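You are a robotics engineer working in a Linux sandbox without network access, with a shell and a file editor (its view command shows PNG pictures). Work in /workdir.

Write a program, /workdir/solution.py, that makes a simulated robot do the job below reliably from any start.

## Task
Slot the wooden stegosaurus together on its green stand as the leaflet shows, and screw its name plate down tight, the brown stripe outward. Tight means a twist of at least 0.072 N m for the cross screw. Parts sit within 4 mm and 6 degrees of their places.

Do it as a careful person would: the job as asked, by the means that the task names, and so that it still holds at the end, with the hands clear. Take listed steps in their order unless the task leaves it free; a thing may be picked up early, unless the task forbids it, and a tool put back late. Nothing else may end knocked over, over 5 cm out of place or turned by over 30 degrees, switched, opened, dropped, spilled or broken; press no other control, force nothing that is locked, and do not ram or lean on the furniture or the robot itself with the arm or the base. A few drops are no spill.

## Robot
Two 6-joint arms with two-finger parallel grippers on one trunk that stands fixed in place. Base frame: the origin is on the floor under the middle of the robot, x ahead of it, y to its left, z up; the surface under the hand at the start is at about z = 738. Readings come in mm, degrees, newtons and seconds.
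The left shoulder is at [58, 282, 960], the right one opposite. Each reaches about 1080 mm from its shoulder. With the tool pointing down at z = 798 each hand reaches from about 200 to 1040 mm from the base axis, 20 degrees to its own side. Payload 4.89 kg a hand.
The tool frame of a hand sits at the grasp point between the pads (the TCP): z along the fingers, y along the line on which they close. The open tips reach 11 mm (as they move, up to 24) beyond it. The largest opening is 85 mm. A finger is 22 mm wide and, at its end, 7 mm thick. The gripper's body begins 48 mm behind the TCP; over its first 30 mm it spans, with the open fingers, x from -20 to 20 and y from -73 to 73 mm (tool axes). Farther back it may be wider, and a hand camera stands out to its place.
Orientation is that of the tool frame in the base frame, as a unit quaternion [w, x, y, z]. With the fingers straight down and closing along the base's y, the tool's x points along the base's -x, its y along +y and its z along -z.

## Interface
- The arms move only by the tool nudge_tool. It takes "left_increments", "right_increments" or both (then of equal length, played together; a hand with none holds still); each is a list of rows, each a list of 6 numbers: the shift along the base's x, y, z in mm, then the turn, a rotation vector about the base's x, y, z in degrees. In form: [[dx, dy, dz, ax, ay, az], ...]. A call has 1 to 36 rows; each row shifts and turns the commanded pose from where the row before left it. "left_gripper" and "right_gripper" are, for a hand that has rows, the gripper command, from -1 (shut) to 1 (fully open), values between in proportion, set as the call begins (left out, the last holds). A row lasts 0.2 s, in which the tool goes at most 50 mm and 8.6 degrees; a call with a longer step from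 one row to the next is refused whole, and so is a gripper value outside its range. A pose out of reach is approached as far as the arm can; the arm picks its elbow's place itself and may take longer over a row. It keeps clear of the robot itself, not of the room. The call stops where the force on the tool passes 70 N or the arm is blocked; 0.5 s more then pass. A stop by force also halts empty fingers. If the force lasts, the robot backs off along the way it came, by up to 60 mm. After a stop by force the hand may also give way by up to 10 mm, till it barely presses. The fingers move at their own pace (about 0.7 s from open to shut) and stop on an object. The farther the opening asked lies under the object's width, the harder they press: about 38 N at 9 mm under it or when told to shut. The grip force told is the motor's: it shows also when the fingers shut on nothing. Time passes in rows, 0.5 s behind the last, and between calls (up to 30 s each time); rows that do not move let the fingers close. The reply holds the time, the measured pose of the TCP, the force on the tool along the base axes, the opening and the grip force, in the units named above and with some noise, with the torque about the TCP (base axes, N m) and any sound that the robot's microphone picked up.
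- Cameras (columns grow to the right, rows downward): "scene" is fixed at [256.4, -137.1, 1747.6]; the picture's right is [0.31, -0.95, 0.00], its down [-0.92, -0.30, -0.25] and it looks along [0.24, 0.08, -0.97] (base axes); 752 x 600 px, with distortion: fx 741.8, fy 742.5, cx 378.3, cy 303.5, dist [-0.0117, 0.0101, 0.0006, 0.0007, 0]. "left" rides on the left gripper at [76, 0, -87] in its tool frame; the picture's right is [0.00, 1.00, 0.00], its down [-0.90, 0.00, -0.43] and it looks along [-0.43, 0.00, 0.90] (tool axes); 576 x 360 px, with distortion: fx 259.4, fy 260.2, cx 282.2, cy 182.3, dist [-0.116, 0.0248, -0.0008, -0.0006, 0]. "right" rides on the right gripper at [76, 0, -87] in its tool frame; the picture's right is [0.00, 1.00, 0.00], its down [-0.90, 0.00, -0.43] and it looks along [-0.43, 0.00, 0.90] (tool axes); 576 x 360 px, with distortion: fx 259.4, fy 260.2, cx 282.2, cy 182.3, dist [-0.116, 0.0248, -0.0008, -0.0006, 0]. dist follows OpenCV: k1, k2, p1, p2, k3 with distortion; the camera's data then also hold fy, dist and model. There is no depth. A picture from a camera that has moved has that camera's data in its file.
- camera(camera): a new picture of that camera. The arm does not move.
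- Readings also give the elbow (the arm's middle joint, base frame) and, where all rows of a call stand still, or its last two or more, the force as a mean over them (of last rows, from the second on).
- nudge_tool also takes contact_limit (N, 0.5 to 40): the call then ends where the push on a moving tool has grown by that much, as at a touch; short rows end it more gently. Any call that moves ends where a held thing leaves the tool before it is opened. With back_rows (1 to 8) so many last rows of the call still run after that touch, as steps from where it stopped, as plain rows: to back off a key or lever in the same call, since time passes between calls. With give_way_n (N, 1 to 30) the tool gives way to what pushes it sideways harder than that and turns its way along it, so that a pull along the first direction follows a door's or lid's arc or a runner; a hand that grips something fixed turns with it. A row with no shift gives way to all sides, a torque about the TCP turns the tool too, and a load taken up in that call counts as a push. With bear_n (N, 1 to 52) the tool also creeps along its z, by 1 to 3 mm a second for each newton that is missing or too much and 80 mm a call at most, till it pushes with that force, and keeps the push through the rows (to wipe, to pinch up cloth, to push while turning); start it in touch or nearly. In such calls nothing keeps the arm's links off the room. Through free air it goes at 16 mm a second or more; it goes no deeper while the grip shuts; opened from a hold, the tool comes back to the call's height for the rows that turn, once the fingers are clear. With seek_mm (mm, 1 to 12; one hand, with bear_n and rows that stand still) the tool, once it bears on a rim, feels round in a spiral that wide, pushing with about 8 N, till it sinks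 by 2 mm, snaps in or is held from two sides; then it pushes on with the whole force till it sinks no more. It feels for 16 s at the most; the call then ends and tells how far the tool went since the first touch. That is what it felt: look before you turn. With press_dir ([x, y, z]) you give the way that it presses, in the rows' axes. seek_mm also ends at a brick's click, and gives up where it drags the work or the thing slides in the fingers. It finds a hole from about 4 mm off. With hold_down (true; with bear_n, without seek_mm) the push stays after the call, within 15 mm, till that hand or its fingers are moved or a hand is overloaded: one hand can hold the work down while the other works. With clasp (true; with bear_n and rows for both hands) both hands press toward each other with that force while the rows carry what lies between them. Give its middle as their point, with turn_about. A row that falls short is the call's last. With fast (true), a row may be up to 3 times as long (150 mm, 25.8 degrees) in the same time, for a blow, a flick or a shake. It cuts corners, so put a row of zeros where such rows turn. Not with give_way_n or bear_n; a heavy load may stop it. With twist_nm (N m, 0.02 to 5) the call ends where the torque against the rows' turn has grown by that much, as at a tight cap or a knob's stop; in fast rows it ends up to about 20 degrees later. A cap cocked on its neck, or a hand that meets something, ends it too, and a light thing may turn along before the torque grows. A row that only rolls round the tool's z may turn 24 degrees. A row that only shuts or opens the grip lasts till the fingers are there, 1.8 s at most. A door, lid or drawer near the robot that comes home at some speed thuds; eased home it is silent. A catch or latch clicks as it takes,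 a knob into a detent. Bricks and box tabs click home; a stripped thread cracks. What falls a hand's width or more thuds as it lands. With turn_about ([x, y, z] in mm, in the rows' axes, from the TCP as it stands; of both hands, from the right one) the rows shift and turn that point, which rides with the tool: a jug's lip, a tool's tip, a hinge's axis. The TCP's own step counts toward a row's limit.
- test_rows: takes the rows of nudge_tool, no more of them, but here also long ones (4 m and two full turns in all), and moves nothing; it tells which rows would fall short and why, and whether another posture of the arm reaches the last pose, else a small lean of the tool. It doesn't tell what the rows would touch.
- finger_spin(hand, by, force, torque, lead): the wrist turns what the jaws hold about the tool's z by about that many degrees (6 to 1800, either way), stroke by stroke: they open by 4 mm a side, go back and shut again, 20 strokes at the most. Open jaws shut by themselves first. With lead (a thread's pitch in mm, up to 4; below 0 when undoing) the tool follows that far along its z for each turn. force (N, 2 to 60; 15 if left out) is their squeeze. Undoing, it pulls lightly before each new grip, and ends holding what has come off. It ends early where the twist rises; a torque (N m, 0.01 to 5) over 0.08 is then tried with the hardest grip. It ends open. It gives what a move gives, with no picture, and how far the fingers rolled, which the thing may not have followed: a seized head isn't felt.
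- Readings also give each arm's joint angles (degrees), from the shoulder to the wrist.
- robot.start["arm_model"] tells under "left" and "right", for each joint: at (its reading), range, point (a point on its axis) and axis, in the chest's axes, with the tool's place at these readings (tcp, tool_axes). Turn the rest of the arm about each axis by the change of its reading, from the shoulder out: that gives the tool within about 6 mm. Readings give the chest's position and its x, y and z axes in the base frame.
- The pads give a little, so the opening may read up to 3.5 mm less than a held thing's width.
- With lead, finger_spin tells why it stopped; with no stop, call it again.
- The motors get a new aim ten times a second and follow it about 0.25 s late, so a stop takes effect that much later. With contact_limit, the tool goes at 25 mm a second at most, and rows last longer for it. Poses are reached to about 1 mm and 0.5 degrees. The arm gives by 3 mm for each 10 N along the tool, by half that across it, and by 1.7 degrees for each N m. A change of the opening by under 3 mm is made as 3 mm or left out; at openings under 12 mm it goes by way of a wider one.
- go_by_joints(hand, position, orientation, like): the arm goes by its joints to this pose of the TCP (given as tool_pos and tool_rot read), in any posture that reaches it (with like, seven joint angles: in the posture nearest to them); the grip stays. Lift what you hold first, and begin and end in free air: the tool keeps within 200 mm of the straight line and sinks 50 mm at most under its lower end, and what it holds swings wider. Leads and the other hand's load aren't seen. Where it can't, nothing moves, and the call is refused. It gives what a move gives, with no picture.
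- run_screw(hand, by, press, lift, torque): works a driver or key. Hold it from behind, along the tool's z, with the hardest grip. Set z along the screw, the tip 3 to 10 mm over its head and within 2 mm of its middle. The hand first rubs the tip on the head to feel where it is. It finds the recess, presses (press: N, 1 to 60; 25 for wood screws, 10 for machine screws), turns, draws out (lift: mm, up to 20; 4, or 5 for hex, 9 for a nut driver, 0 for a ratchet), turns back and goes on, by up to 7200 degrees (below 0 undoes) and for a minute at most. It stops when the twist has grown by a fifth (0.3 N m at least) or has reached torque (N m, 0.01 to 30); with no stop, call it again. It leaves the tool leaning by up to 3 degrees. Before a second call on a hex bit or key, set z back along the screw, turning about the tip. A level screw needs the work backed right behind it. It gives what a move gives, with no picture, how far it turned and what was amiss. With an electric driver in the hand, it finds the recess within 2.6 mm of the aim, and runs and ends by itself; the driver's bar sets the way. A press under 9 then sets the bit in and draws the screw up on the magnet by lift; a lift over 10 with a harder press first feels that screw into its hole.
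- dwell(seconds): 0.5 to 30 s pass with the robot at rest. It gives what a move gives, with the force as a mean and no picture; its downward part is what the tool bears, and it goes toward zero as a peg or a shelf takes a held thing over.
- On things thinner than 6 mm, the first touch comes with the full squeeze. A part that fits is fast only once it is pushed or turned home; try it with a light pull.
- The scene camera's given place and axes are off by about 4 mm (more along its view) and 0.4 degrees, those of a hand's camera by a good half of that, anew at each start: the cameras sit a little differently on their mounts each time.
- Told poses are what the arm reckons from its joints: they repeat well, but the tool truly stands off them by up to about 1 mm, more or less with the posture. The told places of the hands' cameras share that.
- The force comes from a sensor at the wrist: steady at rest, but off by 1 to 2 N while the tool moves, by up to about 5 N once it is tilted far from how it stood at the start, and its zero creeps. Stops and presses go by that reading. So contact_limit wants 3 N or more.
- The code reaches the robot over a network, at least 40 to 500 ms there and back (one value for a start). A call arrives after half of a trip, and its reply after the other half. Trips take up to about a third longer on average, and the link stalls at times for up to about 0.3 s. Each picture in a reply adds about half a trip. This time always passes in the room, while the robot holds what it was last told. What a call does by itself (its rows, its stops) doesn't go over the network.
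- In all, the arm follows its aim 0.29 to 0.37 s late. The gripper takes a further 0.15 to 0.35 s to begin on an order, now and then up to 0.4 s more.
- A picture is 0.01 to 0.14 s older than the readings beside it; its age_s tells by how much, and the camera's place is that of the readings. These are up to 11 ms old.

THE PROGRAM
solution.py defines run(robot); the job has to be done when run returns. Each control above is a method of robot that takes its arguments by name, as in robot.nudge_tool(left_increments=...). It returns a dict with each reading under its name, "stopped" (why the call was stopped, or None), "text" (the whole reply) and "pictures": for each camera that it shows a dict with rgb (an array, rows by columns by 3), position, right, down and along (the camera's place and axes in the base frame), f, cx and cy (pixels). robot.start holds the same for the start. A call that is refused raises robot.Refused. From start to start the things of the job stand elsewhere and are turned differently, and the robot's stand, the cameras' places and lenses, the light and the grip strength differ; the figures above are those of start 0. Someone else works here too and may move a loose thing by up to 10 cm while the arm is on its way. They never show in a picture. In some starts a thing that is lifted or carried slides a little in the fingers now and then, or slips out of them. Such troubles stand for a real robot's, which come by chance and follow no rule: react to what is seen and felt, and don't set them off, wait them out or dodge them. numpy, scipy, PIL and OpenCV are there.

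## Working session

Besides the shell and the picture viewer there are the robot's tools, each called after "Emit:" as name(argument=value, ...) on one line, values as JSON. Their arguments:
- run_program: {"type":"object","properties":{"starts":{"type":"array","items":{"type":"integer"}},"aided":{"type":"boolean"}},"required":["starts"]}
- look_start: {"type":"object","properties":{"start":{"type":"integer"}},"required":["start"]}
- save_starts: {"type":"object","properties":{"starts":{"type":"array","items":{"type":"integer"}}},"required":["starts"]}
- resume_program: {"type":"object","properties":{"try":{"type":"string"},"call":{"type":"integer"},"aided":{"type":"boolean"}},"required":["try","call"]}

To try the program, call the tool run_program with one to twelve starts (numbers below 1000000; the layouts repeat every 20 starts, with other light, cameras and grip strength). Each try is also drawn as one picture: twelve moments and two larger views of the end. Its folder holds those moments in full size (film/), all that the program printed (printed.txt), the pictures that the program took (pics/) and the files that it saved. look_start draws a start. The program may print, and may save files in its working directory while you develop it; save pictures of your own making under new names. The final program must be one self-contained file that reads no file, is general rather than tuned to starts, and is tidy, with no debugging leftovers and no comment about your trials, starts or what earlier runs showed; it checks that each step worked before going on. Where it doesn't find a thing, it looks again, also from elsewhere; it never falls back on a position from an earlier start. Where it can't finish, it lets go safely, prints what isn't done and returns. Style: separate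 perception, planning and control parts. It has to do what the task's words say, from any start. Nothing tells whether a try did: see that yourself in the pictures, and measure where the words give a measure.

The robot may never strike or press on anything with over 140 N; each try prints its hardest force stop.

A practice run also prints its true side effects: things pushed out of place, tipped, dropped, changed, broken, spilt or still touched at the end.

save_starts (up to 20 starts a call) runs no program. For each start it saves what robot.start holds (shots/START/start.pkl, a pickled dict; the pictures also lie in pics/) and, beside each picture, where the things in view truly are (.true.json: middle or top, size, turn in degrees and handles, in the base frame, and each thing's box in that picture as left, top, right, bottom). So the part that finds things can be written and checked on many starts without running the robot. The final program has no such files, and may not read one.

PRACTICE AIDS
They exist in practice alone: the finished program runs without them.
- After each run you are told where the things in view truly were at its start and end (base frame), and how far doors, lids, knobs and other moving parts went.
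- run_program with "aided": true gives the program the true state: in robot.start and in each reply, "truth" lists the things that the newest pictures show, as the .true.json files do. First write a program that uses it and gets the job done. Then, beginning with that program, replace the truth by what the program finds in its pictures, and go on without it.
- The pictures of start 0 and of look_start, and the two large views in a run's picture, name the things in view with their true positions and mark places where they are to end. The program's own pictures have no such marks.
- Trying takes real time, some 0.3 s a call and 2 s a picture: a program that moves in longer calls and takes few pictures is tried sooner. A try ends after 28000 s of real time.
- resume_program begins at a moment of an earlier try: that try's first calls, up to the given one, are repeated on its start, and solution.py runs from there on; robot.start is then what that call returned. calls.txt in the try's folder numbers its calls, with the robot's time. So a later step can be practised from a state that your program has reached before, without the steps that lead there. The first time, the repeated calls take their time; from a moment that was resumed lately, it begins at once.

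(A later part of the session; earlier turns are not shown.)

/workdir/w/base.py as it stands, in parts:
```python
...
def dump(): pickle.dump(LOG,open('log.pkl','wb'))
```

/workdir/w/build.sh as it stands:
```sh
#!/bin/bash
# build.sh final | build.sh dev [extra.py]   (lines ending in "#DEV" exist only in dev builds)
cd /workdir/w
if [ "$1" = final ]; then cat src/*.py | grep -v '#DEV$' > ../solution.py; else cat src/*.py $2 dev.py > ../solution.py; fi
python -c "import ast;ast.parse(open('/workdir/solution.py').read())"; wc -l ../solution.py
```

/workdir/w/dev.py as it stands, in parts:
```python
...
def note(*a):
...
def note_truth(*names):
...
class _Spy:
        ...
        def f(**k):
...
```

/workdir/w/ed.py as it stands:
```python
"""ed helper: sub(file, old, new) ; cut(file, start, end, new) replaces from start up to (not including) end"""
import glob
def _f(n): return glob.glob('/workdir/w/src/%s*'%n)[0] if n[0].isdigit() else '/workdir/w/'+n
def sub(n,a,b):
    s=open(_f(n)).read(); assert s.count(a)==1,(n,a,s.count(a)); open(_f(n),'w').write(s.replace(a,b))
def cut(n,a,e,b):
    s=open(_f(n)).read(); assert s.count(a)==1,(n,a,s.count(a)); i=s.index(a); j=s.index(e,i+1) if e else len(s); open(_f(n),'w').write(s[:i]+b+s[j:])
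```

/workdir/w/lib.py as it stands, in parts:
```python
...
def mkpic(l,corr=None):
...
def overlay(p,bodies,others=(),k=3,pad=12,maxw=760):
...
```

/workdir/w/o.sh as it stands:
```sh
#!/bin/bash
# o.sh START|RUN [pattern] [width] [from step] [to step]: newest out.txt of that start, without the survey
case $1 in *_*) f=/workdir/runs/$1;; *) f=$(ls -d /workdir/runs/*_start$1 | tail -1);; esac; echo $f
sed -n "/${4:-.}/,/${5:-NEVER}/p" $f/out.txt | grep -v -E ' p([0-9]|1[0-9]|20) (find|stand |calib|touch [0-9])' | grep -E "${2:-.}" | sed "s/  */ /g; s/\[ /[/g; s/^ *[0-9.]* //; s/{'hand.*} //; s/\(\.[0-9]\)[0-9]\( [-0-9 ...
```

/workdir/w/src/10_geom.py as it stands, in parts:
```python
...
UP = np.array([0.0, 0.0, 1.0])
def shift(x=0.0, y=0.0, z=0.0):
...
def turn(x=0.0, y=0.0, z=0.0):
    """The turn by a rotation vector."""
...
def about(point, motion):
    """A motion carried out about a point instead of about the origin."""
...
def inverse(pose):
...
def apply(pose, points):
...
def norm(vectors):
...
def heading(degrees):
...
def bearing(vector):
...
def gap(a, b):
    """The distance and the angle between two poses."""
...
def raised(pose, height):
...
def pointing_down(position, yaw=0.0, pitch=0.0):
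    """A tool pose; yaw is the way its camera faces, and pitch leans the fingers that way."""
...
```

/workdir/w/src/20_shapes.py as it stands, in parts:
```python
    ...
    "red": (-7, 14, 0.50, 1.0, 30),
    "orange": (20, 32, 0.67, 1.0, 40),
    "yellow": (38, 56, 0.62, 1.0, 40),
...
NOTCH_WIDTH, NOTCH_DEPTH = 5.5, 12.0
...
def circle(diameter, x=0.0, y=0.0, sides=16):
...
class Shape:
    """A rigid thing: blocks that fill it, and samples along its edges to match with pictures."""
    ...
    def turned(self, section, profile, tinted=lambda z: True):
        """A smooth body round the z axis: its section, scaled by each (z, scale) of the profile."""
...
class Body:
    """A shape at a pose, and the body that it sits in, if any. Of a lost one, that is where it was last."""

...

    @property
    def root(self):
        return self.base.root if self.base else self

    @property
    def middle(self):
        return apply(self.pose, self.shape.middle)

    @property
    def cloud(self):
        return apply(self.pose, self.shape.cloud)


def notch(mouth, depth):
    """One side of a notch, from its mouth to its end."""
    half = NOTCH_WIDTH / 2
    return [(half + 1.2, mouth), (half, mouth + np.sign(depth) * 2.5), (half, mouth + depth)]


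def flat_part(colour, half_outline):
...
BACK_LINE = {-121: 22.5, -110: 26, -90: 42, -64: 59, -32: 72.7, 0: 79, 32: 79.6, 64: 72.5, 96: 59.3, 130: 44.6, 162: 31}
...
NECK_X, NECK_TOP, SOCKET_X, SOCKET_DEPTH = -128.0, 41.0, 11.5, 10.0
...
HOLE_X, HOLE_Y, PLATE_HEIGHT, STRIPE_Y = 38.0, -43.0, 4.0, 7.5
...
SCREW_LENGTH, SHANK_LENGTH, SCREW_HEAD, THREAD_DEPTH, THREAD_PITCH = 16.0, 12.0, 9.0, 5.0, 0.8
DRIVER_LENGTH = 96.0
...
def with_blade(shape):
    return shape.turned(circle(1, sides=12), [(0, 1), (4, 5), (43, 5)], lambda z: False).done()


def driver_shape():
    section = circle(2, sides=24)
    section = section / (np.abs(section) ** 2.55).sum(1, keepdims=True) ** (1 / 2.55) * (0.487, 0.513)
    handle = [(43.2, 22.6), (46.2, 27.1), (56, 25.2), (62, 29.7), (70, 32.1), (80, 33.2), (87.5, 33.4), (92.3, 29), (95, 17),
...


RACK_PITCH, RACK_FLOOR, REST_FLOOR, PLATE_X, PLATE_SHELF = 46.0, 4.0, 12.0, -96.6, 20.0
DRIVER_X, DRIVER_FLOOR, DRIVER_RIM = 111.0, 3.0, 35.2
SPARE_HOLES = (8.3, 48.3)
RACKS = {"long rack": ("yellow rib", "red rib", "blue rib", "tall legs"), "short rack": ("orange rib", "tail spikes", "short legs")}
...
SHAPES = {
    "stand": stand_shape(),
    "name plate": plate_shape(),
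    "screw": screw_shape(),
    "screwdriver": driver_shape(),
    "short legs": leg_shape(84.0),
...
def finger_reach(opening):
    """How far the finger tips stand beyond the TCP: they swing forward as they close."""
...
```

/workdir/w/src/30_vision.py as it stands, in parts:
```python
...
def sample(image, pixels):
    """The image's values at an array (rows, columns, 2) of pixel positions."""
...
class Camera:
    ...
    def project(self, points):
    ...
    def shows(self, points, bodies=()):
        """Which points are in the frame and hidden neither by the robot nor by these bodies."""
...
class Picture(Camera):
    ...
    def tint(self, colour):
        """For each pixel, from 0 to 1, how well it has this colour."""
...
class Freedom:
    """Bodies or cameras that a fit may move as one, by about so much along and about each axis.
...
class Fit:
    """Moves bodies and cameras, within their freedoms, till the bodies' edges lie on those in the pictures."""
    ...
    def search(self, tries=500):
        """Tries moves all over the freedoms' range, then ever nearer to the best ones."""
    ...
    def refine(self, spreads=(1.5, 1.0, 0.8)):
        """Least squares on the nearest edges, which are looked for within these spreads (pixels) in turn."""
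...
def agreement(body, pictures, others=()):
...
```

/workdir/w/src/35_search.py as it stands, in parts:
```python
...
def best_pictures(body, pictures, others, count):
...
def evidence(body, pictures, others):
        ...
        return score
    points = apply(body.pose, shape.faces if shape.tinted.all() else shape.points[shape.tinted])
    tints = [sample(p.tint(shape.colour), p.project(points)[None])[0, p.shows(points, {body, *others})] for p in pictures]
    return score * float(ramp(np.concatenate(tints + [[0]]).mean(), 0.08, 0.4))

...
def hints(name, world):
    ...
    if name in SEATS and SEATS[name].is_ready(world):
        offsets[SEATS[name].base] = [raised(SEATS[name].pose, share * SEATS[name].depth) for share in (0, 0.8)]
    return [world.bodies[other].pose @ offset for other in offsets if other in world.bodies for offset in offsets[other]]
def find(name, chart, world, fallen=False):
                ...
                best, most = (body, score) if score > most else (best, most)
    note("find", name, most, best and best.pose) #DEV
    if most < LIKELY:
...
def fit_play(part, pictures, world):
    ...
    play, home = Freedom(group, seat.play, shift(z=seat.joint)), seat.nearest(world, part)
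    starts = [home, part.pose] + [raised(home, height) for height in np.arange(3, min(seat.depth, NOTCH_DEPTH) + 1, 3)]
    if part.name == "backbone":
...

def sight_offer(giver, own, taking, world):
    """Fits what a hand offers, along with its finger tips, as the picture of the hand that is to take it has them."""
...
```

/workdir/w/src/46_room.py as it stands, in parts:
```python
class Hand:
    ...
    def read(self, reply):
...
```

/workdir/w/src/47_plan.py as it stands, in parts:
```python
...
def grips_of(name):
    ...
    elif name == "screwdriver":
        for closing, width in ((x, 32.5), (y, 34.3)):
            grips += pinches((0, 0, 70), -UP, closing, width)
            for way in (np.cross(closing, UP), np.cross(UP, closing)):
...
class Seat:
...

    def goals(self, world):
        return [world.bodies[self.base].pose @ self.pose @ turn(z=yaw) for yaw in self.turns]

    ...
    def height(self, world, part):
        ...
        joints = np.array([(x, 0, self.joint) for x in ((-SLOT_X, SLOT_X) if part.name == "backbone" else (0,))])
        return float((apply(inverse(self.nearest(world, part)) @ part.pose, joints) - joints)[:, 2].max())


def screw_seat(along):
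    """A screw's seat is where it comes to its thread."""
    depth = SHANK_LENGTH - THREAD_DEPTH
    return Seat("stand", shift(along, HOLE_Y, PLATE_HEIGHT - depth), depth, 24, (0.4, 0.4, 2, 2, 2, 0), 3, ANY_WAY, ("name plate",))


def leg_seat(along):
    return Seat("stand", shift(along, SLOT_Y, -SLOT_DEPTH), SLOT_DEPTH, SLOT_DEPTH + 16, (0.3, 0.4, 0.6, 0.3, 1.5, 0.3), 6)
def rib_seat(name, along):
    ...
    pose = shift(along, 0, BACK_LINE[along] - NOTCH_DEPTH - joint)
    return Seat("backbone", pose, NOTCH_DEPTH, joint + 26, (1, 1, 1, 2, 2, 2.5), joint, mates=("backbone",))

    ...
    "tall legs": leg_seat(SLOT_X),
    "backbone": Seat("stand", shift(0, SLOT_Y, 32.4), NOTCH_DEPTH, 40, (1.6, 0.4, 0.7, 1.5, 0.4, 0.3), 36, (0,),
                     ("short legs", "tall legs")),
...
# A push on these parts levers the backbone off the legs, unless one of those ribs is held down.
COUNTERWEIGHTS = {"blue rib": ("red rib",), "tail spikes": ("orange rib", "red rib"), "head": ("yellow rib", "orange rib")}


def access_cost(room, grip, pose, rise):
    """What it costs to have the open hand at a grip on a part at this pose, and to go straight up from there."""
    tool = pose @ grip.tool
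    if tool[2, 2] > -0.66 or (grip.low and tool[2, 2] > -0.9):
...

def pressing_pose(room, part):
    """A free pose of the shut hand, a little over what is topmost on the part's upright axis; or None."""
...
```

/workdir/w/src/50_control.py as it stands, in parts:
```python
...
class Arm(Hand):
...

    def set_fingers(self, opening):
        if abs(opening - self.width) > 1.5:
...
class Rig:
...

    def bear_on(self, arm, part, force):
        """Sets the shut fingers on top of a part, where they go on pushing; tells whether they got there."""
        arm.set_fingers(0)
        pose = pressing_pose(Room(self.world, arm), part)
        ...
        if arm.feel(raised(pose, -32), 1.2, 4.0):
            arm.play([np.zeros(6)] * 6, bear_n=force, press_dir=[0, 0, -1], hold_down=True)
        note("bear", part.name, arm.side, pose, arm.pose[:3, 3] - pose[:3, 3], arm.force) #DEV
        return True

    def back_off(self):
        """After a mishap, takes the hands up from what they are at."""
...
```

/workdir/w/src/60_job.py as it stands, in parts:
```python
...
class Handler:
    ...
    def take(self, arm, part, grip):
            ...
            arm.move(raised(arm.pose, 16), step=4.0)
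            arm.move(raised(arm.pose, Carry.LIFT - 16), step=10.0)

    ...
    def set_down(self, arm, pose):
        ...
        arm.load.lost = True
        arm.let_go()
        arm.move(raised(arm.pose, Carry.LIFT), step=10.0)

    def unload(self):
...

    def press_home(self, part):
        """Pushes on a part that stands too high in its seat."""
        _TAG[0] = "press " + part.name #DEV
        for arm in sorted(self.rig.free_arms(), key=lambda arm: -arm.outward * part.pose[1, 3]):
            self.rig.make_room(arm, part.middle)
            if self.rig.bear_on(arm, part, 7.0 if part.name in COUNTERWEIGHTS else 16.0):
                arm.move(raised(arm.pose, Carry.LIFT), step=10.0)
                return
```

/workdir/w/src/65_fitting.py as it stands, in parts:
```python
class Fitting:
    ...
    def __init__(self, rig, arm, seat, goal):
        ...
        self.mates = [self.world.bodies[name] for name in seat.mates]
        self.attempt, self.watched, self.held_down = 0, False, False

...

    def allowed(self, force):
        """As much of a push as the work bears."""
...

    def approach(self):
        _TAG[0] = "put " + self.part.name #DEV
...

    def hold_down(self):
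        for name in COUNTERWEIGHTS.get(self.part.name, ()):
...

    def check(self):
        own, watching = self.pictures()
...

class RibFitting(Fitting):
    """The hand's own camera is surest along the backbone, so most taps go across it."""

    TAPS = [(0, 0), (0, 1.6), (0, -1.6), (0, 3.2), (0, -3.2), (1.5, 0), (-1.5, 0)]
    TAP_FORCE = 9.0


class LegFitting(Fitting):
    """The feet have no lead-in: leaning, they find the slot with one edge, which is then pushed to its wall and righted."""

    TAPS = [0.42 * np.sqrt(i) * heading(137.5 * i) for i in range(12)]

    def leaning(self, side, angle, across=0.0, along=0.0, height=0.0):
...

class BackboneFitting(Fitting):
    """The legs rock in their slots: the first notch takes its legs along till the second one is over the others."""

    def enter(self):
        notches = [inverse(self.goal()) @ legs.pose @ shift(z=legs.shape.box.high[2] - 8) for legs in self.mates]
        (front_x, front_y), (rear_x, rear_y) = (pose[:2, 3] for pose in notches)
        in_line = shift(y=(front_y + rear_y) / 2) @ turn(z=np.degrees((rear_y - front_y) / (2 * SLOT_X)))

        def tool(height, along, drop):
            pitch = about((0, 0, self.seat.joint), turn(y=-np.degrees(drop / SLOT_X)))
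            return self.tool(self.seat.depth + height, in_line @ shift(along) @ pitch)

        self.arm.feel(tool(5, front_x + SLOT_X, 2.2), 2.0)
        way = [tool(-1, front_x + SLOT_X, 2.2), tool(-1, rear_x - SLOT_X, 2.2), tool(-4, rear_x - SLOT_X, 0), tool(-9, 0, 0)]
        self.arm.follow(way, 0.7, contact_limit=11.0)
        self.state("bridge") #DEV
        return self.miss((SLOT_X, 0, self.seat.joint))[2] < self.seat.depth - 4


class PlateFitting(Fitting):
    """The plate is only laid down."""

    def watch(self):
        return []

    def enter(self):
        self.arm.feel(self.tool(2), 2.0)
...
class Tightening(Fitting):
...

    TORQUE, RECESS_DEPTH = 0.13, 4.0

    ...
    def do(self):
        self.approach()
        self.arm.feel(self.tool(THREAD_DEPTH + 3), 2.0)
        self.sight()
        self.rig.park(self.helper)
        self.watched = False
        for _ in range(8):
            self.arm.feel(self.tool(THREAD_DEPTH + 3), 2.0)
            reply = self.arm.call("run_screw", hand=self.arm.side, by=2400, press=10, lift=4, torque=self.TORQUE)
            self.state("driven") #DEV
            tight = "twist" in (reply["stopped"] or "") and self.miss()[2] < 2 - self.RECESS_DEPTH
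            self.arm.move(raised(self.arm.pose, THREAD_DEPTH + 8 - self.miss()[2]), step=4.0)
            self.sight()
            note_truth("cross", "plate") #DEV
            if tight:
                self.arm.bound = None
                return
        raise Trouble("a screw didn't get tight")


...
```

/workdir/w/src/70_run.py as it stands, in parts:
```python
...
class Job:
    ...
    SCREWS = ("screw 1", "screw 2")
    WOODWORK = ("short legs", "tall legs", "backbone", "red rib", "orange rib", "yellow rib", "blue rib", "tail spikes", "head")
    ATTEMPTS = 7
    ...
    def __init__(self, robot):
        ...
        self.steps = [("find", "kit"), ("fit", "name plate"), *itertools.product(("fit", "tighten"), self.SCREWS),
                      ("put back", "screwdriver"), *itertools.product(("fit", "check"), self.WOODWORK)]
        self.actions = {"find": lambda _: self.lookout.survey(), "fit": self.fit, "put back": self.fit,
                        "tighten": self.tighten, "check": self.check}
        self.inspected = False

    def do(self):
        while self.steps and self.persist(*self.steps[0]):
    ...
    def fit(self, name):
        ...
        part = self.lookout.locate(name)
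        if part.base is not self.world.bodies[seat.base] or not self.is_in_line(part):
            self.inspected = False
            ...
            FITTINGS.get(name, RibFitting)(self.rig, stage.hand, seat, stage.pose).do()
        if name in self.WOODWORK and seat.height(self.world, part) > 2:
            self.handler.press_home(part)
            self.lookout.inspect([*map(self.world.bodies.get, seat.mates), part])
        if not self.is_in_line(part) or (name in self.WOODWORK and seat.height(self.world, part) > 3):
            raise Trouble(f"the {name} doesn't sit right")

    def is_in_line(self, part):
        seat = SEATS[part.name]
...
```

```bash
cd /workdir/w; cp -r src src_032; cat > e1.py <<'E'
from ed import *
sub('20','"orange": (20, 32, 0.67','"orange": (20, 32, 0.65')
cut('35','    points = apply(body.pose, shape.faces if','    return score * float','''    skin = shape.faces if shape.tinted.all() else shape.points[shape.tinted]
    points, within = (apply(body.pose, p) for p in (skin, np.clip(skin, shape.box.low + 1.5, shape.box.high - 1.5)))
    tints = [sample(p.tint(shape.colour), p.project(within)[None])[0, p.shows(points, {body, *others})] for p in pictures]
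''')
sub('35','np.arange(3, min(seat.depth, NOTCH_DEPTH) + 1, 3)','np.arange(3, seat.bite + 1, 3)')
sub('47','''    def goals(self, world):
''','''    @property
    def bite(self):
        """The height from which the part is fast in every direction: crossed notches are so only half way in."""
        return min(self.depth, NOTCH_DEPTH)

    def goals(self, world):
''')
sub('47','''        return float((apply(inverse(self.nearest(world, part)) @ part.pose, joints) - joints)[:, 2].max())
''','''        return float((apply(inverse(self.nearest(world, part)) @ part.pose, joints) - joints)[:, 2].max())

    def sway(self, world, part):
        """The shift that brings the backbone back over its feet; nothing else has that much play."""
        home = self.nearest(world, part)
        return home[:3, 0] * ((home - part.pose)[:3, 3] @ home[:3, 0]) * (part.name == "backbone")

    def is_home(self, world, part, within):
        return self.height(world, part) < within and norm(self.sway(world, part)) < 0.8 * within
''')
sub('47','Seat("backbone", pose, NOTCH_DEPTH, joint + 26,','Seat("backbone", pose, 2 * NOTCH_DEPTH, joint + 26,')
sub('47','32.4), NOTCH_DEPTH, 40','32.4), 2 * NOTCH_DEPTH, 40')
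sub('47','"tail spikes": ("orange rib", "red rib")','"tail spikes": ("red rib", "orange rib")')
sub('47','"blue rib": ("red rib",)','"blue rib": ("red rib", "orange rib")')
sub('47','), "head": ("yellow','),\n                  "head": ("yellow')
sub('35','share * SEATS[name].depth) for share in (0, 0.8)','share * SEATS[name].bite) for share in (0, 0.5, 1)')
cut('47','def pressing_pose','','''def pressing_spots(world, part):
    """The places at which a part can be pushed down, on whatever is topmost there."""
    places = {"stand": [(0, -15), (0, 45), (30, 10), (-30, 10), (0, HOLE_Y)], "head": [(SOCKET_X, 0)],
              "backbone": [(0, 0), (-32, 0), (32, 0)]}.get(part.name, [(0, 0)])
    cloud = apply(inverse(part.pose), np.vstack([body.cloud for body in world.group(part.root)]))
    return [apply(part.pose, (*place, cloud[norm(cloud[:, :2] - place) < 8, 2].max())) for place in places]


def finger_on(spot, pose):
    """The pose, shifted so that the lowest edge of the shut fingers is at the spot."""
    edge = np.r_[np.clip(-5 * pose[2, :2], -1, 1) * (10, 6), finger_reach(0)]
    return shift(*spot - apply(pose, edge)) @ pose


def pressing_pose(room, part):
    """A free pose of the shut hand, a little over a place at which it can push the part down; or None."""
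    slants = [(0, 0), (12, 0), *itertools.product((24, 40, 56), (0, 45, -45, 90, -90, 135, -135))]
    for (lean, swing), spot in itertools.product(slants, pressing_spots(room.world, part)):
        away = bearing(spot - room.world.other(room.hand).pose[:3, 3]) + swing
        tilt = turn(*lean * heading(away + 90))
        poses = [finger_on(spot + 14 * UP, tilt @ pointing_down(spot, away + yaw)) for yaw in range(0, 360, 90 if lean else 30)]
        for pose in sorted(poses, key=lambda pose: gap(pose, room.hand.pose)[1]):
            if room.clearance(pose) > 9 and room.clearance(raised(pose, 25)) > Room.MARGIN + 4 and room.route(pose):
                return pose
    return None
''')
cut('50','    def bear_on','    def back_off','''    def bear_on(self, arm, part, force, drag=np.zeros(3)):
        """Sets the shut fingers on top of a part, where they drag it and go on pushing; tells whether they got there."""
        arm.set_fingers(0)
        pose = pressing_pose(Room(self.world, arm), part)
        if pose is None:
            return False
        self.travel(arm, pose)
        if arm.feel(raised(pose, -32), 1.2, 4.0):
            rows = np.outer([0, 0, 0, 0.25, 0.25, 0.25, 0.25, 0, 0], np.r_[drag, 0, 0, 0])
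            arm.play(rows, bear_n=force, press_dir=[0, 0, -1], hold_down=True)
        note("bear", part.name, arm.side, pose, arm.pose[:3, 3] - pose[:3, 3], arm.force) #DEV
        return True

    def counterweigh(self, arm, part):
        """Has the arm hold the backbone down against a push on the part, and tells whether it does."""
        return not arm.load and any(self.bear_on(arm, self.world.bodies[name], 12.0) for name in COUNTERWEIGHTS.get(part.name, ()))

''')
sub('50','''    def set_fingers(self''','''    def lift(self, height=Carry.LIFT):
        self.move(raised(self.pose, height), step=10.0)

    def weigh(self):
        aim = self.aim
        self.call("dwell", seconds=0.8)
        self.aim = aim
        return -self.force[2]

    def set_fingers(self''')
sub('60','''        arm.let_go()
        arm.move(raised(arm.pose, Carry.LIFT), step=10.0)
''','''        arm.let_go()
        arm.lift()
''')
sub('60','arm.move(raised(arm.pose, Carry.LIFT - 16), step=10.0)','arm.lift(Carry.LIFT - 16)')
cut('60','    def press_home','','''    def press_home(self, part):
        """Pushes on a part that stands too high in its seat, or askew."""
        _TAG[0] = "press " + part.name #DEV
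        middle = part.root.pose[1, 3] * (part.name in COUNTERWEIGHTS)
        for arm in sorted(self.rig.free_arms(), key=lambda arm: -arm.outward * (part.pose[1, 3] - middle)):
            self.rig.make_room(arm, part.middle)
            helper = self.world.other(arm)
            if part.name in COUNTERWEIGHTS:
                self.rig.park(arm)
            held_down = self.rig.counterweigh(helper, part)
            force = (13.0 if held_down else 5.0) if part.name in COUNTERWEIGHTS else 16.0
            pressed = self.rig.bear_on(arm, part, force, SEATS[part.name].sway(self.world, part))
            for busy in [arm] * pressed + [helper] * held_down:
                busy.lift()
            if pressed:
                return
''')
sub('65','self.attempt, self.watched, self.held_down = 0, False, False','self.attempt, self.weight, self.watched, self.held_down = 0, 0.0, False, False')
cut('65','    def allowed','    def approach','''    @property
    def levers(self):
        """Whether a push may lever the backbone off the legs."""
        return self.part.name in COUNTERWEIGHTS and not self.held_down

    def state(self, what): note("  ", what, inverse(self.goal()) @ self.part.pose, self.arm.force) #DEV
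    def do(self):
        self.approach()
        for self.attempt in range(3):
            self.hover(self.seat.depth + 5)
            self.hold_down()
            if self.enter() and self.press():
                self.release()
                return
            self.draw_out(self.seat.depth + 5)
            self.let_up()
        raise Trouble(f"the {self.part.name} didn't go in")

''')
cut('65','    def hold_down','    def check','''    def hover(self, height):
        self.arm.feel(self.tool(height), 2.0)
        self.sight()
        self.weight = self.arm.weigh()

    def hold_down(self):
        if self.rig.counterweigh(self.helper, self.part):
            self.held_down, self.watched = True, False
            if SEATS["backbone"].height(self.world, self.base) > 1.5:
                self.world.move(self.base, SEATS["backbone"].goals(self.world)[0])

    def let_up(self):
        if self.held_down:
            self.held_down = False
            self.helper.lift()
            self.watch()

    def draw_out(self, height):
        """Lifts the part. Where a tight fit takes the work along, the other hand has to hold that down."""
        engaged, free = self.arm.aim, raised(self.arm.aim, max(0.0, height - self.miss()[2]))
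        self.arm.follow([free], 2.0)
        if not self.held_down and self.arm.weigh() > self.weight + 0.9:
            note("hangs", self.weight, self.arm.force) #DEV
            self.arm.feel(engaged, 2.0, 6.0)
            self.held_down = self.rig.bear_on(self.helper, self.base.root, 15.0)
            self.arm.follow([free], 2.0)
            self.let_up()
            self.sight()

    def taps(self):
        return self.TAPS

    def enter(self):
        """Taps on the seat, at the aim and then round it, and tells whether the part has sunk in."""
        for aside in self.taps():
            if self.miss()[2] < self.seat.depth + 2:
                self.draw_out(self.seat.depth + 3)
            lowest, force = (self.seat.bite - 4.5, 5.0) if self.levers else (self.seat.bite - 8, self.TAP_FORCE)
            self.arm.follow([self.tool(z, shift(*aside)) for z in (self.seat.depth + 3, lowest)], 0.9, contact_limit=force)
            if self.levers:
                self.sight()
            self.state("tap") #DEV
            if self.miss()[2] < self.seat.bite - 2.2:
                return True
            if self.levers and SEATS["backbone"].height(self.world, self.base) > 3:
                self.draw_out(self.seat.depth + 8)
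                raise Trouble("the backbone has come up")
        return False

    def press(self):
        """Pushes the part home, rocking it if it binds, and tells whether it went."""
        force = 5.0 if self.levers else 9.0
        for rock in (0, 1.2, -1.2):
            pose = self.part.pose @ about((0, 0, self.seat.joint), turn(rock, rock))
            self.arm.feel(raised(pose, -self.miss()[2] - 0.4 * force) @ inverse(self.arm.hold), 0.8, force)
            self.state("pressed") #DEV
            if self.miss()[2] < 2:
                break
        return self.miss()[2] < self.seat.bite - 4

    def release(self):
        self.arm.let_go()
        self.part.base = self.base
        self.arm.lift()
        self.let_up()
        self.check()

''')
cut('65','class RibFitting','class LegFitting','''class RibFitting(Fitting):
    """The notches in the back are flared on their uphill side."""

    TAPS = np.array([(0, 0), (1.1, 0), (-1.1, 0), (0, 1.6), (0, -1.6), (2.2, 0), (-2.2, 0), (0, 3.2), (0, -3.2)])
    TAP_FORCE = 8.0

    def taps(self):
        before, behind = np.interp(self.place[0, 3] + np.array([-0.6, 0.6]), list(BACK_LINE), list(BACK_LINE.values()))
        return self.TAPS[:3 + 3 * self.attempt] + (behind - before, 0)


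''')
cut('65','class BackboneFitting','class PlateFitting','''class BackboneFitting(Fitting):
    """The legs rock in their slots, so the backbone is drawn along their tops, beside their notches, till they are in its own."""

    def offset(self, height, along, across=3.0, pitch=-0.8):
        return self.tool(self.seat.depth + height, shift(along, across) @ about((0, 0, self.seat.joint), turn(y=pitch)))

    def enter(self):
        start = -4.5 - self.attempt
        self.arm.feel(self.offset(5, start), 2.0)
        self.arm.feel(self.offset(-4, start), 0.6, 3.0)
        self.state("touch") #DEV
        touch = self.miss()[2] - self.seat.depth
        way = [self.offset(touch - 0.8, start), self.offset(-0.7, -1), self.offset(-1, 3), self.offset(-2, 6)]
        self.arm.follow(way + [self.offset(-6, 4, 2.5, 0)], 0.7, contact_limit=14.0)
        self.state("swept") #DEV
        if self.miss()[2] > self.seat.depth - 3.5:
            return False
        self.sight()
        across = (0, 0.8, -0.8)[self.attempt]
        self.arm.follow([self.offset(-11.5, 0, across + 0.3, 0), self.offset(-19, 0, across, 0)], 0.7, contact_limit=10.0)
        self.sight()
        self.state("bridge") #DEV
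        return self.seat.height(self.world, self.part) < self.seat.bite - 2.2


''')
cut('65','''        self.arm.feel(self.tool(THREAD_DEPTH + 3), 2.0)
        self.sight()
        self.rig.park''','            note_truth("cross", "plate")','''        for _ in range(8):
            self.hover(THREAD_DEPTH + 3)
            self.rig.park(self.helper)
            self.watched = False
            self.arm.feel(self.tool(THREAD_DEPTH + 3), 2.0)
            reply = self.arm.call("run_screw", hand=self.arm.side, by=2400, press=10, lift=4, torque=self.TORQUE)
            self.state("driven") #DEV
            twisted = "twist" in (reply["stopped"] or "")
            tight = twisted and self.miss()[2] < 2 - self.RECESS_DEPTH
            if twisted:
                self.arm.follow([self.part.pose @ turn(z=self.BACKLASH) @ inverse(self.arm.hold)])
            self.draw_out(THREAD_DEPTH + 5)
''')
sub('65','TORQUE, RECESS_DEPTH = 0.13, 4.0','TORQUE, RECESS_DEPTH, BACKLASH = 0.14, 4.0, 3.0')
cut('70','        if part.base is not self.world','    def is_in_line','''        if part.base is not self.world.bodies[seat.base] or not self.is_in_line(part) or part is self.jammed:
            self.inspected, self.jammed = False, None
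            if any(arm.load not in (None, part) for arm in self.rig.arms):
                self.handler.unload()
            stage = self.handler.fetch(part, seat.goals(self.world), seat.rise)
            FITTINGS.get(name, RibFitting)(self.rig, stage.hand, seat, stage.pose).do()
        if name in self.WOODWORK and not seat.is_home(self.world, part, 2):
            self.press_home(part)
        if not self.is_in_line(part):
            raise Trouble(f"the {name} doesn't sit right")

    def press_home(self, part):
        """A part that doesn't yield to a push is jammed, and has to be fitted anew unless another one rests on it."""
        seat = SEATS[part.name]
        self.handler.press_home(part)
        self.lookout.inspect([*map(self.world.bodies.get, seat.mates), part])
        if part.lost or not seat.is_home(self.world, part, 3):
            if not any(part.name in SEATS[other.name].mates for other in self.world.group(part.root)[1:]):
                self.jammed = None if part.lost else part
            raise Trouble(f"the {part.name} isn't home")

''')
sub('70','        self.inspected = False\n\n    def do','        self.inspected, self.jammed = False, None\n\n    def do')
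E
python e1.py && ./build.sh dev && export OMP_NUM_THREADS=1 OPENBLAS_NUM_THREADS=1 && (python t19.py "range(0,10)" > o1.txt 2>&1 & python t19.py "range(10,20)" > o2.txt 2>&1; wait; cat o1.txt o2.txt); ./o.sh 032_start6 . 170 'STEP fit head' | tail -22
```

```text
2717 ../solution.py
0 stand [ 522 -134] l lr rl l l r l l l r l r+ r+ l+ 9s
1 stand [545  63] l rl rl ?t11 ?t22 l l l l l l r+ r+ l+ 8s
2 stand [ 469 -174] l [screw 1 [593 -36] stop] lr ?t11 ?t22 r r r r r r r+ r+ l+ 15s
3 stand [674 -39] l [screw 1 [ 580 -118] stop] rl r r r l l l r r r+ r+ l3+ 17s
4 stand [611 -16] r rl rl r r l r r r l r r+ r+ l+ 8s
5 stand [ 733 -125] l lr lr r r r l r r r r r+ r+ l+ 11s
6 stand [439 -73] l rl rl ?t11 ?t22 r r l r r r r+ r+ l+ 9s
7 stand [ 525 -180] r [screw 1 [ 374 -463] stop] lr ?t11 ?t22 r r r r r r r+ r+ l+ 14s
8 stand [693 -98] r lr lr r r r l r l r l l+ l+ r+ 10s
9 stand [ 879 -117] r [screw 1 [ 680 -317] stop] [screw 2 [884  17] stop] r r r l2 [backbone [1012 -104] tow] r3 r r2 r2+ r+ l2+ 34s
10 stand [696 -62] r rl rl r r r l r r r l l+ l+ r+ 11s
11 stand [545  57] l lr lr ?t11 ?t22 r l r l r l r+ r+ l+ 8s
12 stand [720  34] r rl lr r r r l r l r l l- r+ l+ 12s
13 stand [ 490 -222] r lr rl ?t11 ?t22 r r r r r r r+ r+ l+ 7s
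14 stand [663  -3] l rl [screw 2 [ 825 -199] stop] r r r r l r r r r+ r+ l+ 16s
15 stand [737 -29] l rl rl r r r l r l r l r+ r+ l+ 9s
16 stand [730  23] l lr rl r r r l l l r l r+ r+ l+ 9s
17 stand [ 494 -213] l rl [screw 2 [ 656 -441] stop] ?t11 ?t22 r r r r r r r+ r+ l+ 15s
18 stand [ 442 -148] l rl [screw 2 [ 364 -463] stop] ?t11 ?t22 r r l r r r r+ r+ l+ 15s
19 stand [774 -10] l rl lr r r r l r2 l r l l2- r+ l+ 11s
c464 p124 pressed [0.0 -0.6 -5.4 | 0.0 0.1 -0.1] [1.8 1. -1.5]
c468 p125 seated head 0.68 [1.3 -0.0 -0.4 | -0.1 1.1 -0.1] backbone 0.72 [-0.1 -0.2 0.0 | -0.2 0.0 0.0]
c468 p125 TRUTH backbone [446 -82 829] y-85 t0 rel[16. 19. 72.]; saur head [432 70 830] y-85 t4 rel[-137. 18. 73.]
c468 p125 STEP check short legs
c475 p128 inspected short legs 0.62 [0.1 -0.1 0.2 | -0.0 -2.4 0.0]
c475 p128 inspected tall legs 0.61 [0.2 -0.4 0.3 | 0.2 -1.7 -0.1]
c475 p128 inspected backbone 0.64 [2.7 0.1 0.6 | -0.2 -0.3 0.2]
c475 p128 inspected red rib 0.63 [-0.0 0.1 0.0 | 0.1 0.3 0.5]
c475 p128 inspected orange rib 0.56 [0.0 0.3 1.0 | 0.0 0.2 0.2]
c475 p128 inspected yellow rib 0.66 [2.1 -0.3 0.7 | -0.2 -2.6 -0.4]
c475 p128 inspected blue rib 0.72 [-0.2 0.3 -0.2 | 0.4 0.3 -0.2]
c475 p128 inspected tail spikes 0.73 [-1.7 -0.6 0.3 | 1.3 -0.5 0.4]
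c475 p128 inspected head 0.69 [0.7 0.2 -0.6 | 0.2 -2.5 -0.1]
c475 p128 STEP check tall legs
c475 p128 STEP check backbone
c475 p128 STEP check red rib
c475 p128 STEP check orange rib
c475 p128 STEP check yellow rib
c475 p128 STEP check blue rib
c475 p128 STEP check tail spikes
c475 p128 STEP check head
c476 p128 cpu 98.32
```

```bash
cd /workdir/w; ./o.sh 032_start45 'plan tail|plan blue'; cat > e1.py <<'E'
from ed import *
cut('47','''
    def sway(self''','\n\ndef screw_seat','')
sub('47','\n\ndef access_cost','''

def rightful_pose(world, name):
    """Where a part belongs on the stand, with none of the joints' play taken up."""
    if name not in SEATS:
        return world.bodies[name].pose
    seat = SEATS[name]
    return rightful_pose(world, seat.base) @ inverse(world.bodies[seat.base].pose) @ seat.nearest(world, world.bodies[name])


def access_cost''')
cut('50','    def bear_on','        arm.set_fingers(0)','''    def bear_on(self, arm, part, force):
        """Sets the shut fingers on top of a part, where they go on pushing; tells whether they got there."""
''')
cut('50','            rows = np.outer','        note("bear"','''            arm.play([np.zeros(6)] * 6, bear_n=force, press_dir=[0, 0, -1], hold_down=True)
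''')
sub('60',', force, SEATS[part.name].sway(self.world, part))',', force)')
sub('60','too high in its seat, or askew.','too high in its seat.')
sub('60','    def press_home','''    def straighten(self, rib):
        """Takes a rib that sits askew by its top and sets it right, and the backbone along with it."""
        base, goal = rib.base, rightful_pose(self.world, rib.name)
        for stage in Carry(self.world, rib, [goal], Carry.LIFT).direct() or ():
            self.seize(stage.hand, rib, stage.grip)
            rib.base = base
            stage.hand.feel(raised(rightful_pose(self.world, rib.name), -0.5) @ inverse(stage.hand.hold), 0.5, 8.0)
            stage.hand.let_go()
            stage.hand.lift()

    def press_home''')
sub('70','not seat.is_home(self.world, part, 2)','seat.height(self.world, part) > 2')
sub('70','not seat.is_home(self.world, part, 3)','seat.height(self.world, part) > 3')
cut('70','    def check(self','\n\ndef run','''    def inspect(self):
        if not self.inspected:
            self.lookout.inspect([self.world.bodies[part] for part in self.WOODWORK if self.world.bodies[part].root.name == "stand"])
            self.inspected = True

    def check(self, name):
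        self.inspect()
        self.fit(name)

    def straighten(self, name):
        self.check(name)
        rib = self.world.bodies[name]
        points = np.array([(0, 0, 0), rib.shape.middle])
        if norm(apply(rib.pose, points) - apply(rightful_pose(self.world, name), points)).max() > 2:
            self.inspected = False
            self.handler.straighten(rib)
            self.check(name)
''')
sub('70','''"backbone", "red rib", "orange rib", "yellow rib", "blue rib", "tail spikes", "head")''','''"backbone", *RIBS, "tail spikes", "head")''')
sub('70','''    WOODWORK =''','''    RIBS = ("red rib", "orange rib", "yellow rib", "blue rib")
    WOODWORK =''')
sub('70','''self.WOODWORK)]
''','''self.WOODWORK),
                      *[("straighten", rib) for rib in self.RIBS]]
''')
sub('70','"check": self.check}','"check": self.check, "straighten": self.straighten}')
sub('70','''        self.handler.press_home(part)
''','''        self.inspected = False
        self.handler.press_home(part)
''')
cut('65','    def hold_down','    def let_up','''    def hold_down(self):
        if self.part.name in COUNTERWEIGHTS:
            before = self.rig.picture(self.arm)
            if self.rig.counterweigh(self.helper, self.part):
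                self.held_down, self.watched = True, False
                follow_sway(self.base, before, self.rig.picture(self.arm), self.world)

''')
sub('35','''def sight_offer''','''def follow_sway(backbone, before, after, world):
    """Moves the backbone as two pictures from one place show it to have swayed or sunk under a push."""
    group, start, fitted = world.group(backbone), backbone.pose, []
    if SEATS["backbone"].height(world, backbone) > 2:
        fit_play(backbone, [after], world)
        return
    for picture in (before, after):
        for _ in range(2):
            Fit([backbone], [picture], [Freedom(group, (1.6, 0.6, 0, 0, 0, 0))], world.besides()).search().refine()
        fitted.append(backbone.pose)
    world.move(backbone, start @ inverse(fitted[0]) @ fitted[1])
    note("  swayed", inverse(start) @ fitted[0], inverse(start) @ backbone.pose) #DEV


def sight_offer''')
E
python e1.py && ./build.sh dev; python z.py 4 "032_start44:$(./o.sh 032_start44 'hover screwdriver' | tail -1 | awk '{print substr($2,2)-1}'):screwdriver:70" "032_start45:$(./o.sh 032_start45 'hover screwdriver' | tail -1 | awk '{print substr($2,2)-1}'):screwdriver:70" "032_start50:$(./o.sh 032_start50 'hover screwdriver' | tail -1 | awk '{print substr($2,2)-1}'):screwdriver:70" "032_start6:$(./o.sh 032_start6 'hover screwdriver' | tail -1 | awk '{print substr($2,2)-1}'):screwdriver:70"; for s in 44 45 50 6; do ./o.sh 032_start$s 'find screwd|hover screwdriver|grasp screwd'; done
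```

```text
/workdir/runs/032_start45
c466 p143 plan blue rib right [0.0 0.0 73.4 | 180.0 0.0 90.0] 1.00
c492 p149 plan tail spikes right [0.0 19.0 54.4 | 180.0 0.0 -90.0] 0.83
c565 p164 plan tail spikes right [0.0 21.0 57.4 | 180.0 0.0 -90.0] 1.33
2756 ../solution.py
/workdir/runs/032_start44
c243 p74 hover screwdriver 0.29 [422.2 -136.2 734.1 | -0.0 -0.0 -134.2] [0.0 0.1 -0.0 | -0.0 -0.0 0.0]
c246 p74 grasp screwdriver 36.0 32.50 [0.7 -0.2 0.3]
/workdir/runs/032_start45
c178 p47 hover screwdriver 0.29 [607.9 -262.7 736.1 | 0.1 -0.0 93.5] [-1.0 -0.1 -0.0 | 0.1 -0.0 -0.0]
c181 p47 grasp screwdriver 31.3 32.50 [0. -0.3 0.7]
/workdir/runs/032_start50
c232 p74 hover screwdriver 0.31 [544.7 -210.9 741.5 | -0.0 0.0 -133.7] [0.4 -1.4 -0.0 | -0.0 0.0 0.0]
c235 p74 grasp screwdriver 36.0 34.30 [-0.2 -0.7 0.6]
/workdir/runs/032_start6
c164 p43 hover screwdriver 0.32 [300.2 -217.4 743.3 | -0.0 0.0 43.9] [-0.0 0.5 -0.0 | -0.0 0.0 -0.0]
c167 p43 grasp screwdriver 35.3 32.50 [1. 0.3 -0.1]
```

View /workdir/w/a.png

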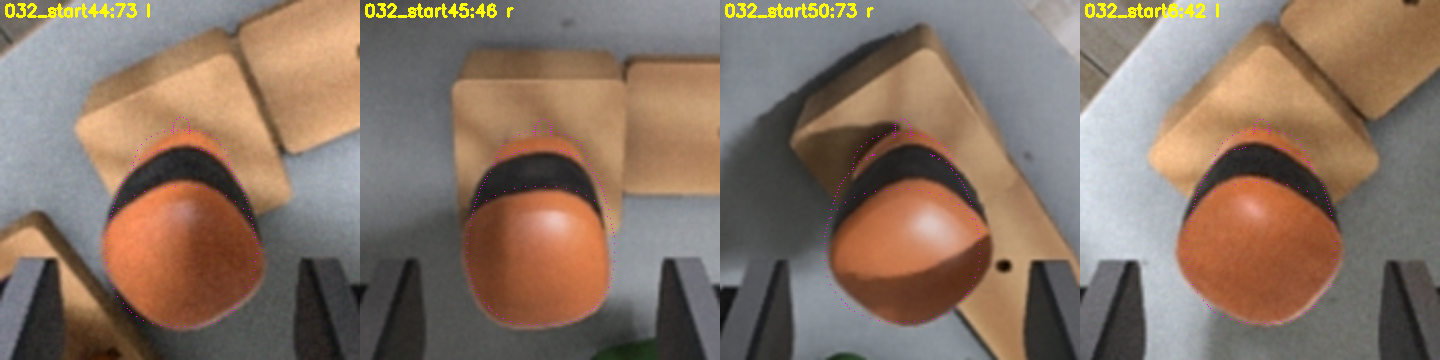

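```bash
cd /workdir/w; cat > t31.py <<'E'
from lib import *
def mk(v):
    n,asp=v[:2];s=circle(2,sides=24);s=s/(np.abs(s)**n).sum(1,keepdims=True)**(1/n)*(.5-asp,.5+asp)
    z=v[2:12];d=v[12:22]
    return with_blade(Shape("cap",2.).turned(s,list(zip(z,d)),lambda q:q<z[2] or q>z[6]))
v=np.array([3.2,0, 43.2,46.2,56,62,70,80,87.5,92.3,95,96, 21.6,26,24.2,28.5,30.8,31.8,32,28,17,8.])
D=[]
for r in('032_start44','032_start45','032_start50','032_start6'):
    L=log(r);i=next(i for i,l in enumerate(L) if l['tag']=='take screwdriver');B=L[i]['bodies']
    F=Body('f',SHAPES['fittings stand'],B['fittings stand']);T=B['screwdriver'].copy();T[:3,:3]=F.pose[:3,:3]
    b=Body('screwdriver',mk(v),T);P=[mkpic(l,L[i]['corr']) for l in L[:i+1] if l['tag'] in('sweep','take screwdriver','take name plate')]
    D.append([b,best_pictures(b,P,[F],4),[F]])
    J=[j for j,l in enumerate(L) if l['tag']=='put screwdriver'][:4];l=L[J[2]];P=[mkpic(L[j]) for j in J[2:]]
    T=l['bodies']['screwdriver']@turn(z=bearing(F.pose[:3,0])-bearing(B['screwdriver'][:3,0]));D.append([Body('screwdriver',mk(v),T),P,[]])
def score(v,keep=False):
    S=mk(v);o=[]
    for b,P,O in D:
        c=Body('s',S,b.pose);f=Fit([c],P,[Freedom([c],(1,1,.5,1,1,5),shift(z=70))],O)
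        if keep: f.search()
        f.refine((1.2,.8));o.append(agreement(c,P,O))
        if keep: b.pose=c.pose
    return np.array(o)
score(v,1);print(score(v,1));best=score(v).mean()
for it,k in enumerate((1,.6,.4)):
    for j in range(22):
        if j==11: continue
        for s in(1,-1):
            ok=0
            while 1:
                u=v.copy();u[j]+=s*k*(.3,.008,1.)[min(j,2)]
                if (np.diff(u[2:12])<.3).any(): break
                e=score(u).mean()
                if e>best+.0005: v,best,ok=u,e,1
                else: break
            if ok: break
    print(v.round(2).tolist(),score(v,1),flush=True);best=score(v).mean()
ims=[]
for b,P,O in D: b.shape=mk(v);ims+=[cv2.resize(overlay(p,[b],O,3),(200,260)) for p in P[:2]]
save('a',grid(ims,8))
E
timeout 570 python t31.py
```

```text
[0.43 0.33 0.46 0.4  0.46 0.39 0.51 0.39]
[3.2, 0.01, 44.2, 46.2, 56.0, 62.0, 67.0, 79.0, 87.5, 92.3, 95.0, 96.0, 21.6, 26.0, 24.2, 28.5, 30.8, 31.8, 32.0, 29.0, 17.0, 8.0] [0.47 0.35 0.49 0.37 0.5  0.42 0.56 0.48]
[3.2, 0.01, 44.8, 46.8, 56.0, 62.0, 67.0, 79.0, 87.5, 92.3, 95.0, 96.0, 21.6, 26.0, 23.6, 28.5, 30.8, 32.4, 32.0, 29.0, 17.0, 8.0] [0.48 0.37 0.49 0.39 0.52 0.46 0.59 0.49]
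[3.08, 0.01, 44.8, 46.8, 55.6, 61.6, 67.0, 78.6, 87.5, 92.3, 95.0, 96.0, 20.8, 26.0, 23.6, 28.5, 30.8, 32.4, 32.4, 29.0, 17.0, 8.0] [0.49 0.42 0.49 0.4  0.54 0.48 0.58 0.5 ]
```

View /workdir/w/a.png

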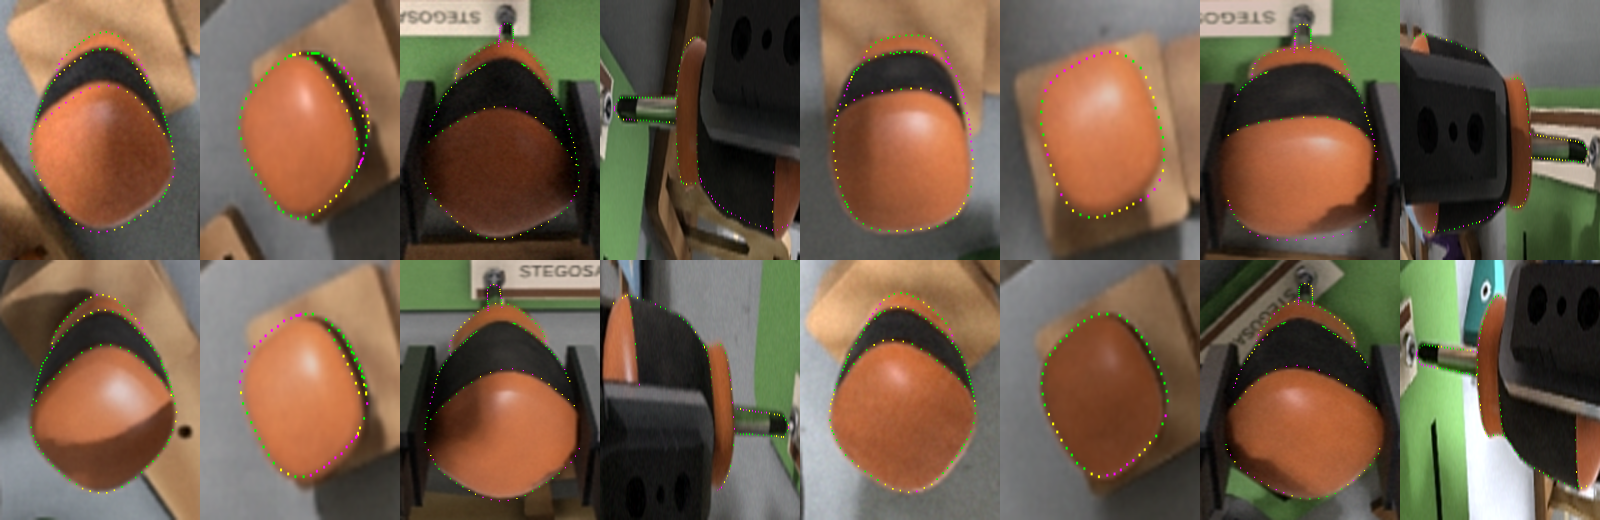

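```bash
cd /workdir/w; cat > e1.py <<'E'
from ed import *
cut('20','    section = section / (np.abs','\n\nRACK_PITCH','''    section = section / (np.abs(section) ** 3.1).sum(1, keepdims=True) ** (1 / 3.1) * (0.492, 0.508)
    handle = [(44.8, 20.8), (46.8, 26), (55.6, 23.6), (61.6, 28.5), (67, 30.8), (78.6, 32.4), (87.5, 32.4), (92.3, 29), (95, 17),
              (DRIVER_LENGTH, 8)]
    return with_blade(Shape("cap", 2.0).turned(section, handle, lambda z: z < 55.6 or z > 87.5))
''')
sub('20','(4, 5), (43, 5)]','(4, 5), (44.6, 5)]')
sub('47','''        for closing, width in ((x, 32.5), (y, 34.3)):
            grips += pinches((0, 0, 70), -UP, closing, width)''','''        for closing in (x, y):
            grips += pinches((0, 0, 70), -UP, closing, 33)''')
sub('35','''    note("find", name''','''    if name == "screwdriver" and best:
        best, most = likeliest(name, [best.pose @ turn(z=yaw) for yaw in range(0, 180, 15)], chart.pictures, others)
    note("find", name''')
E
python e1.py; ./build.sh dev
cat > t32.py <<'E'
from lib import *
import re
D=[]
for f in sorted(glob.glob('/workdir/runs/*/out.txt')):
    r=f.split('/')[-2];M=re.findall(r' p(\d+) screw \[([^\]]*)\] ([\d.]+)',open(f).read())
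    if not M: continue
    try: L=log(r)
    except Exception: continue
    for p,pl,sc in M:
        p=int(p);pl=np.array(pl.split(),float);ls=[l for l in L[p-3:p] if l['tag']=='close' and mkpic(l).shows(pl[None])[0] and norm(mkpic(l).eye-pl)<230]
        if not ls or not ls[-1].get('truth') or 'bases' not in ls[-1]: continue
        T=[t for l in ls for t in l['truth'] if t['name']=='cross screw' and 'centre' in t and norm(np.array(t['centre'])-pl)<12]
        D.append(dict(r=r,p=p,place=pl,score=float(sc),ls=ls,true=T[0] if T else None))
pickle.dump(D,open('screws.pkl','wb'));print(len(D),sum(d['true'] is not None for d in D),{d['r'] for d in D})
E
python t32.py
```

```text
2758 ../solution.py
103 14 {'030_start44', '031_start6', '032_start6', '030_start6', '032_start50', '032_start45', '032_start44'}
```

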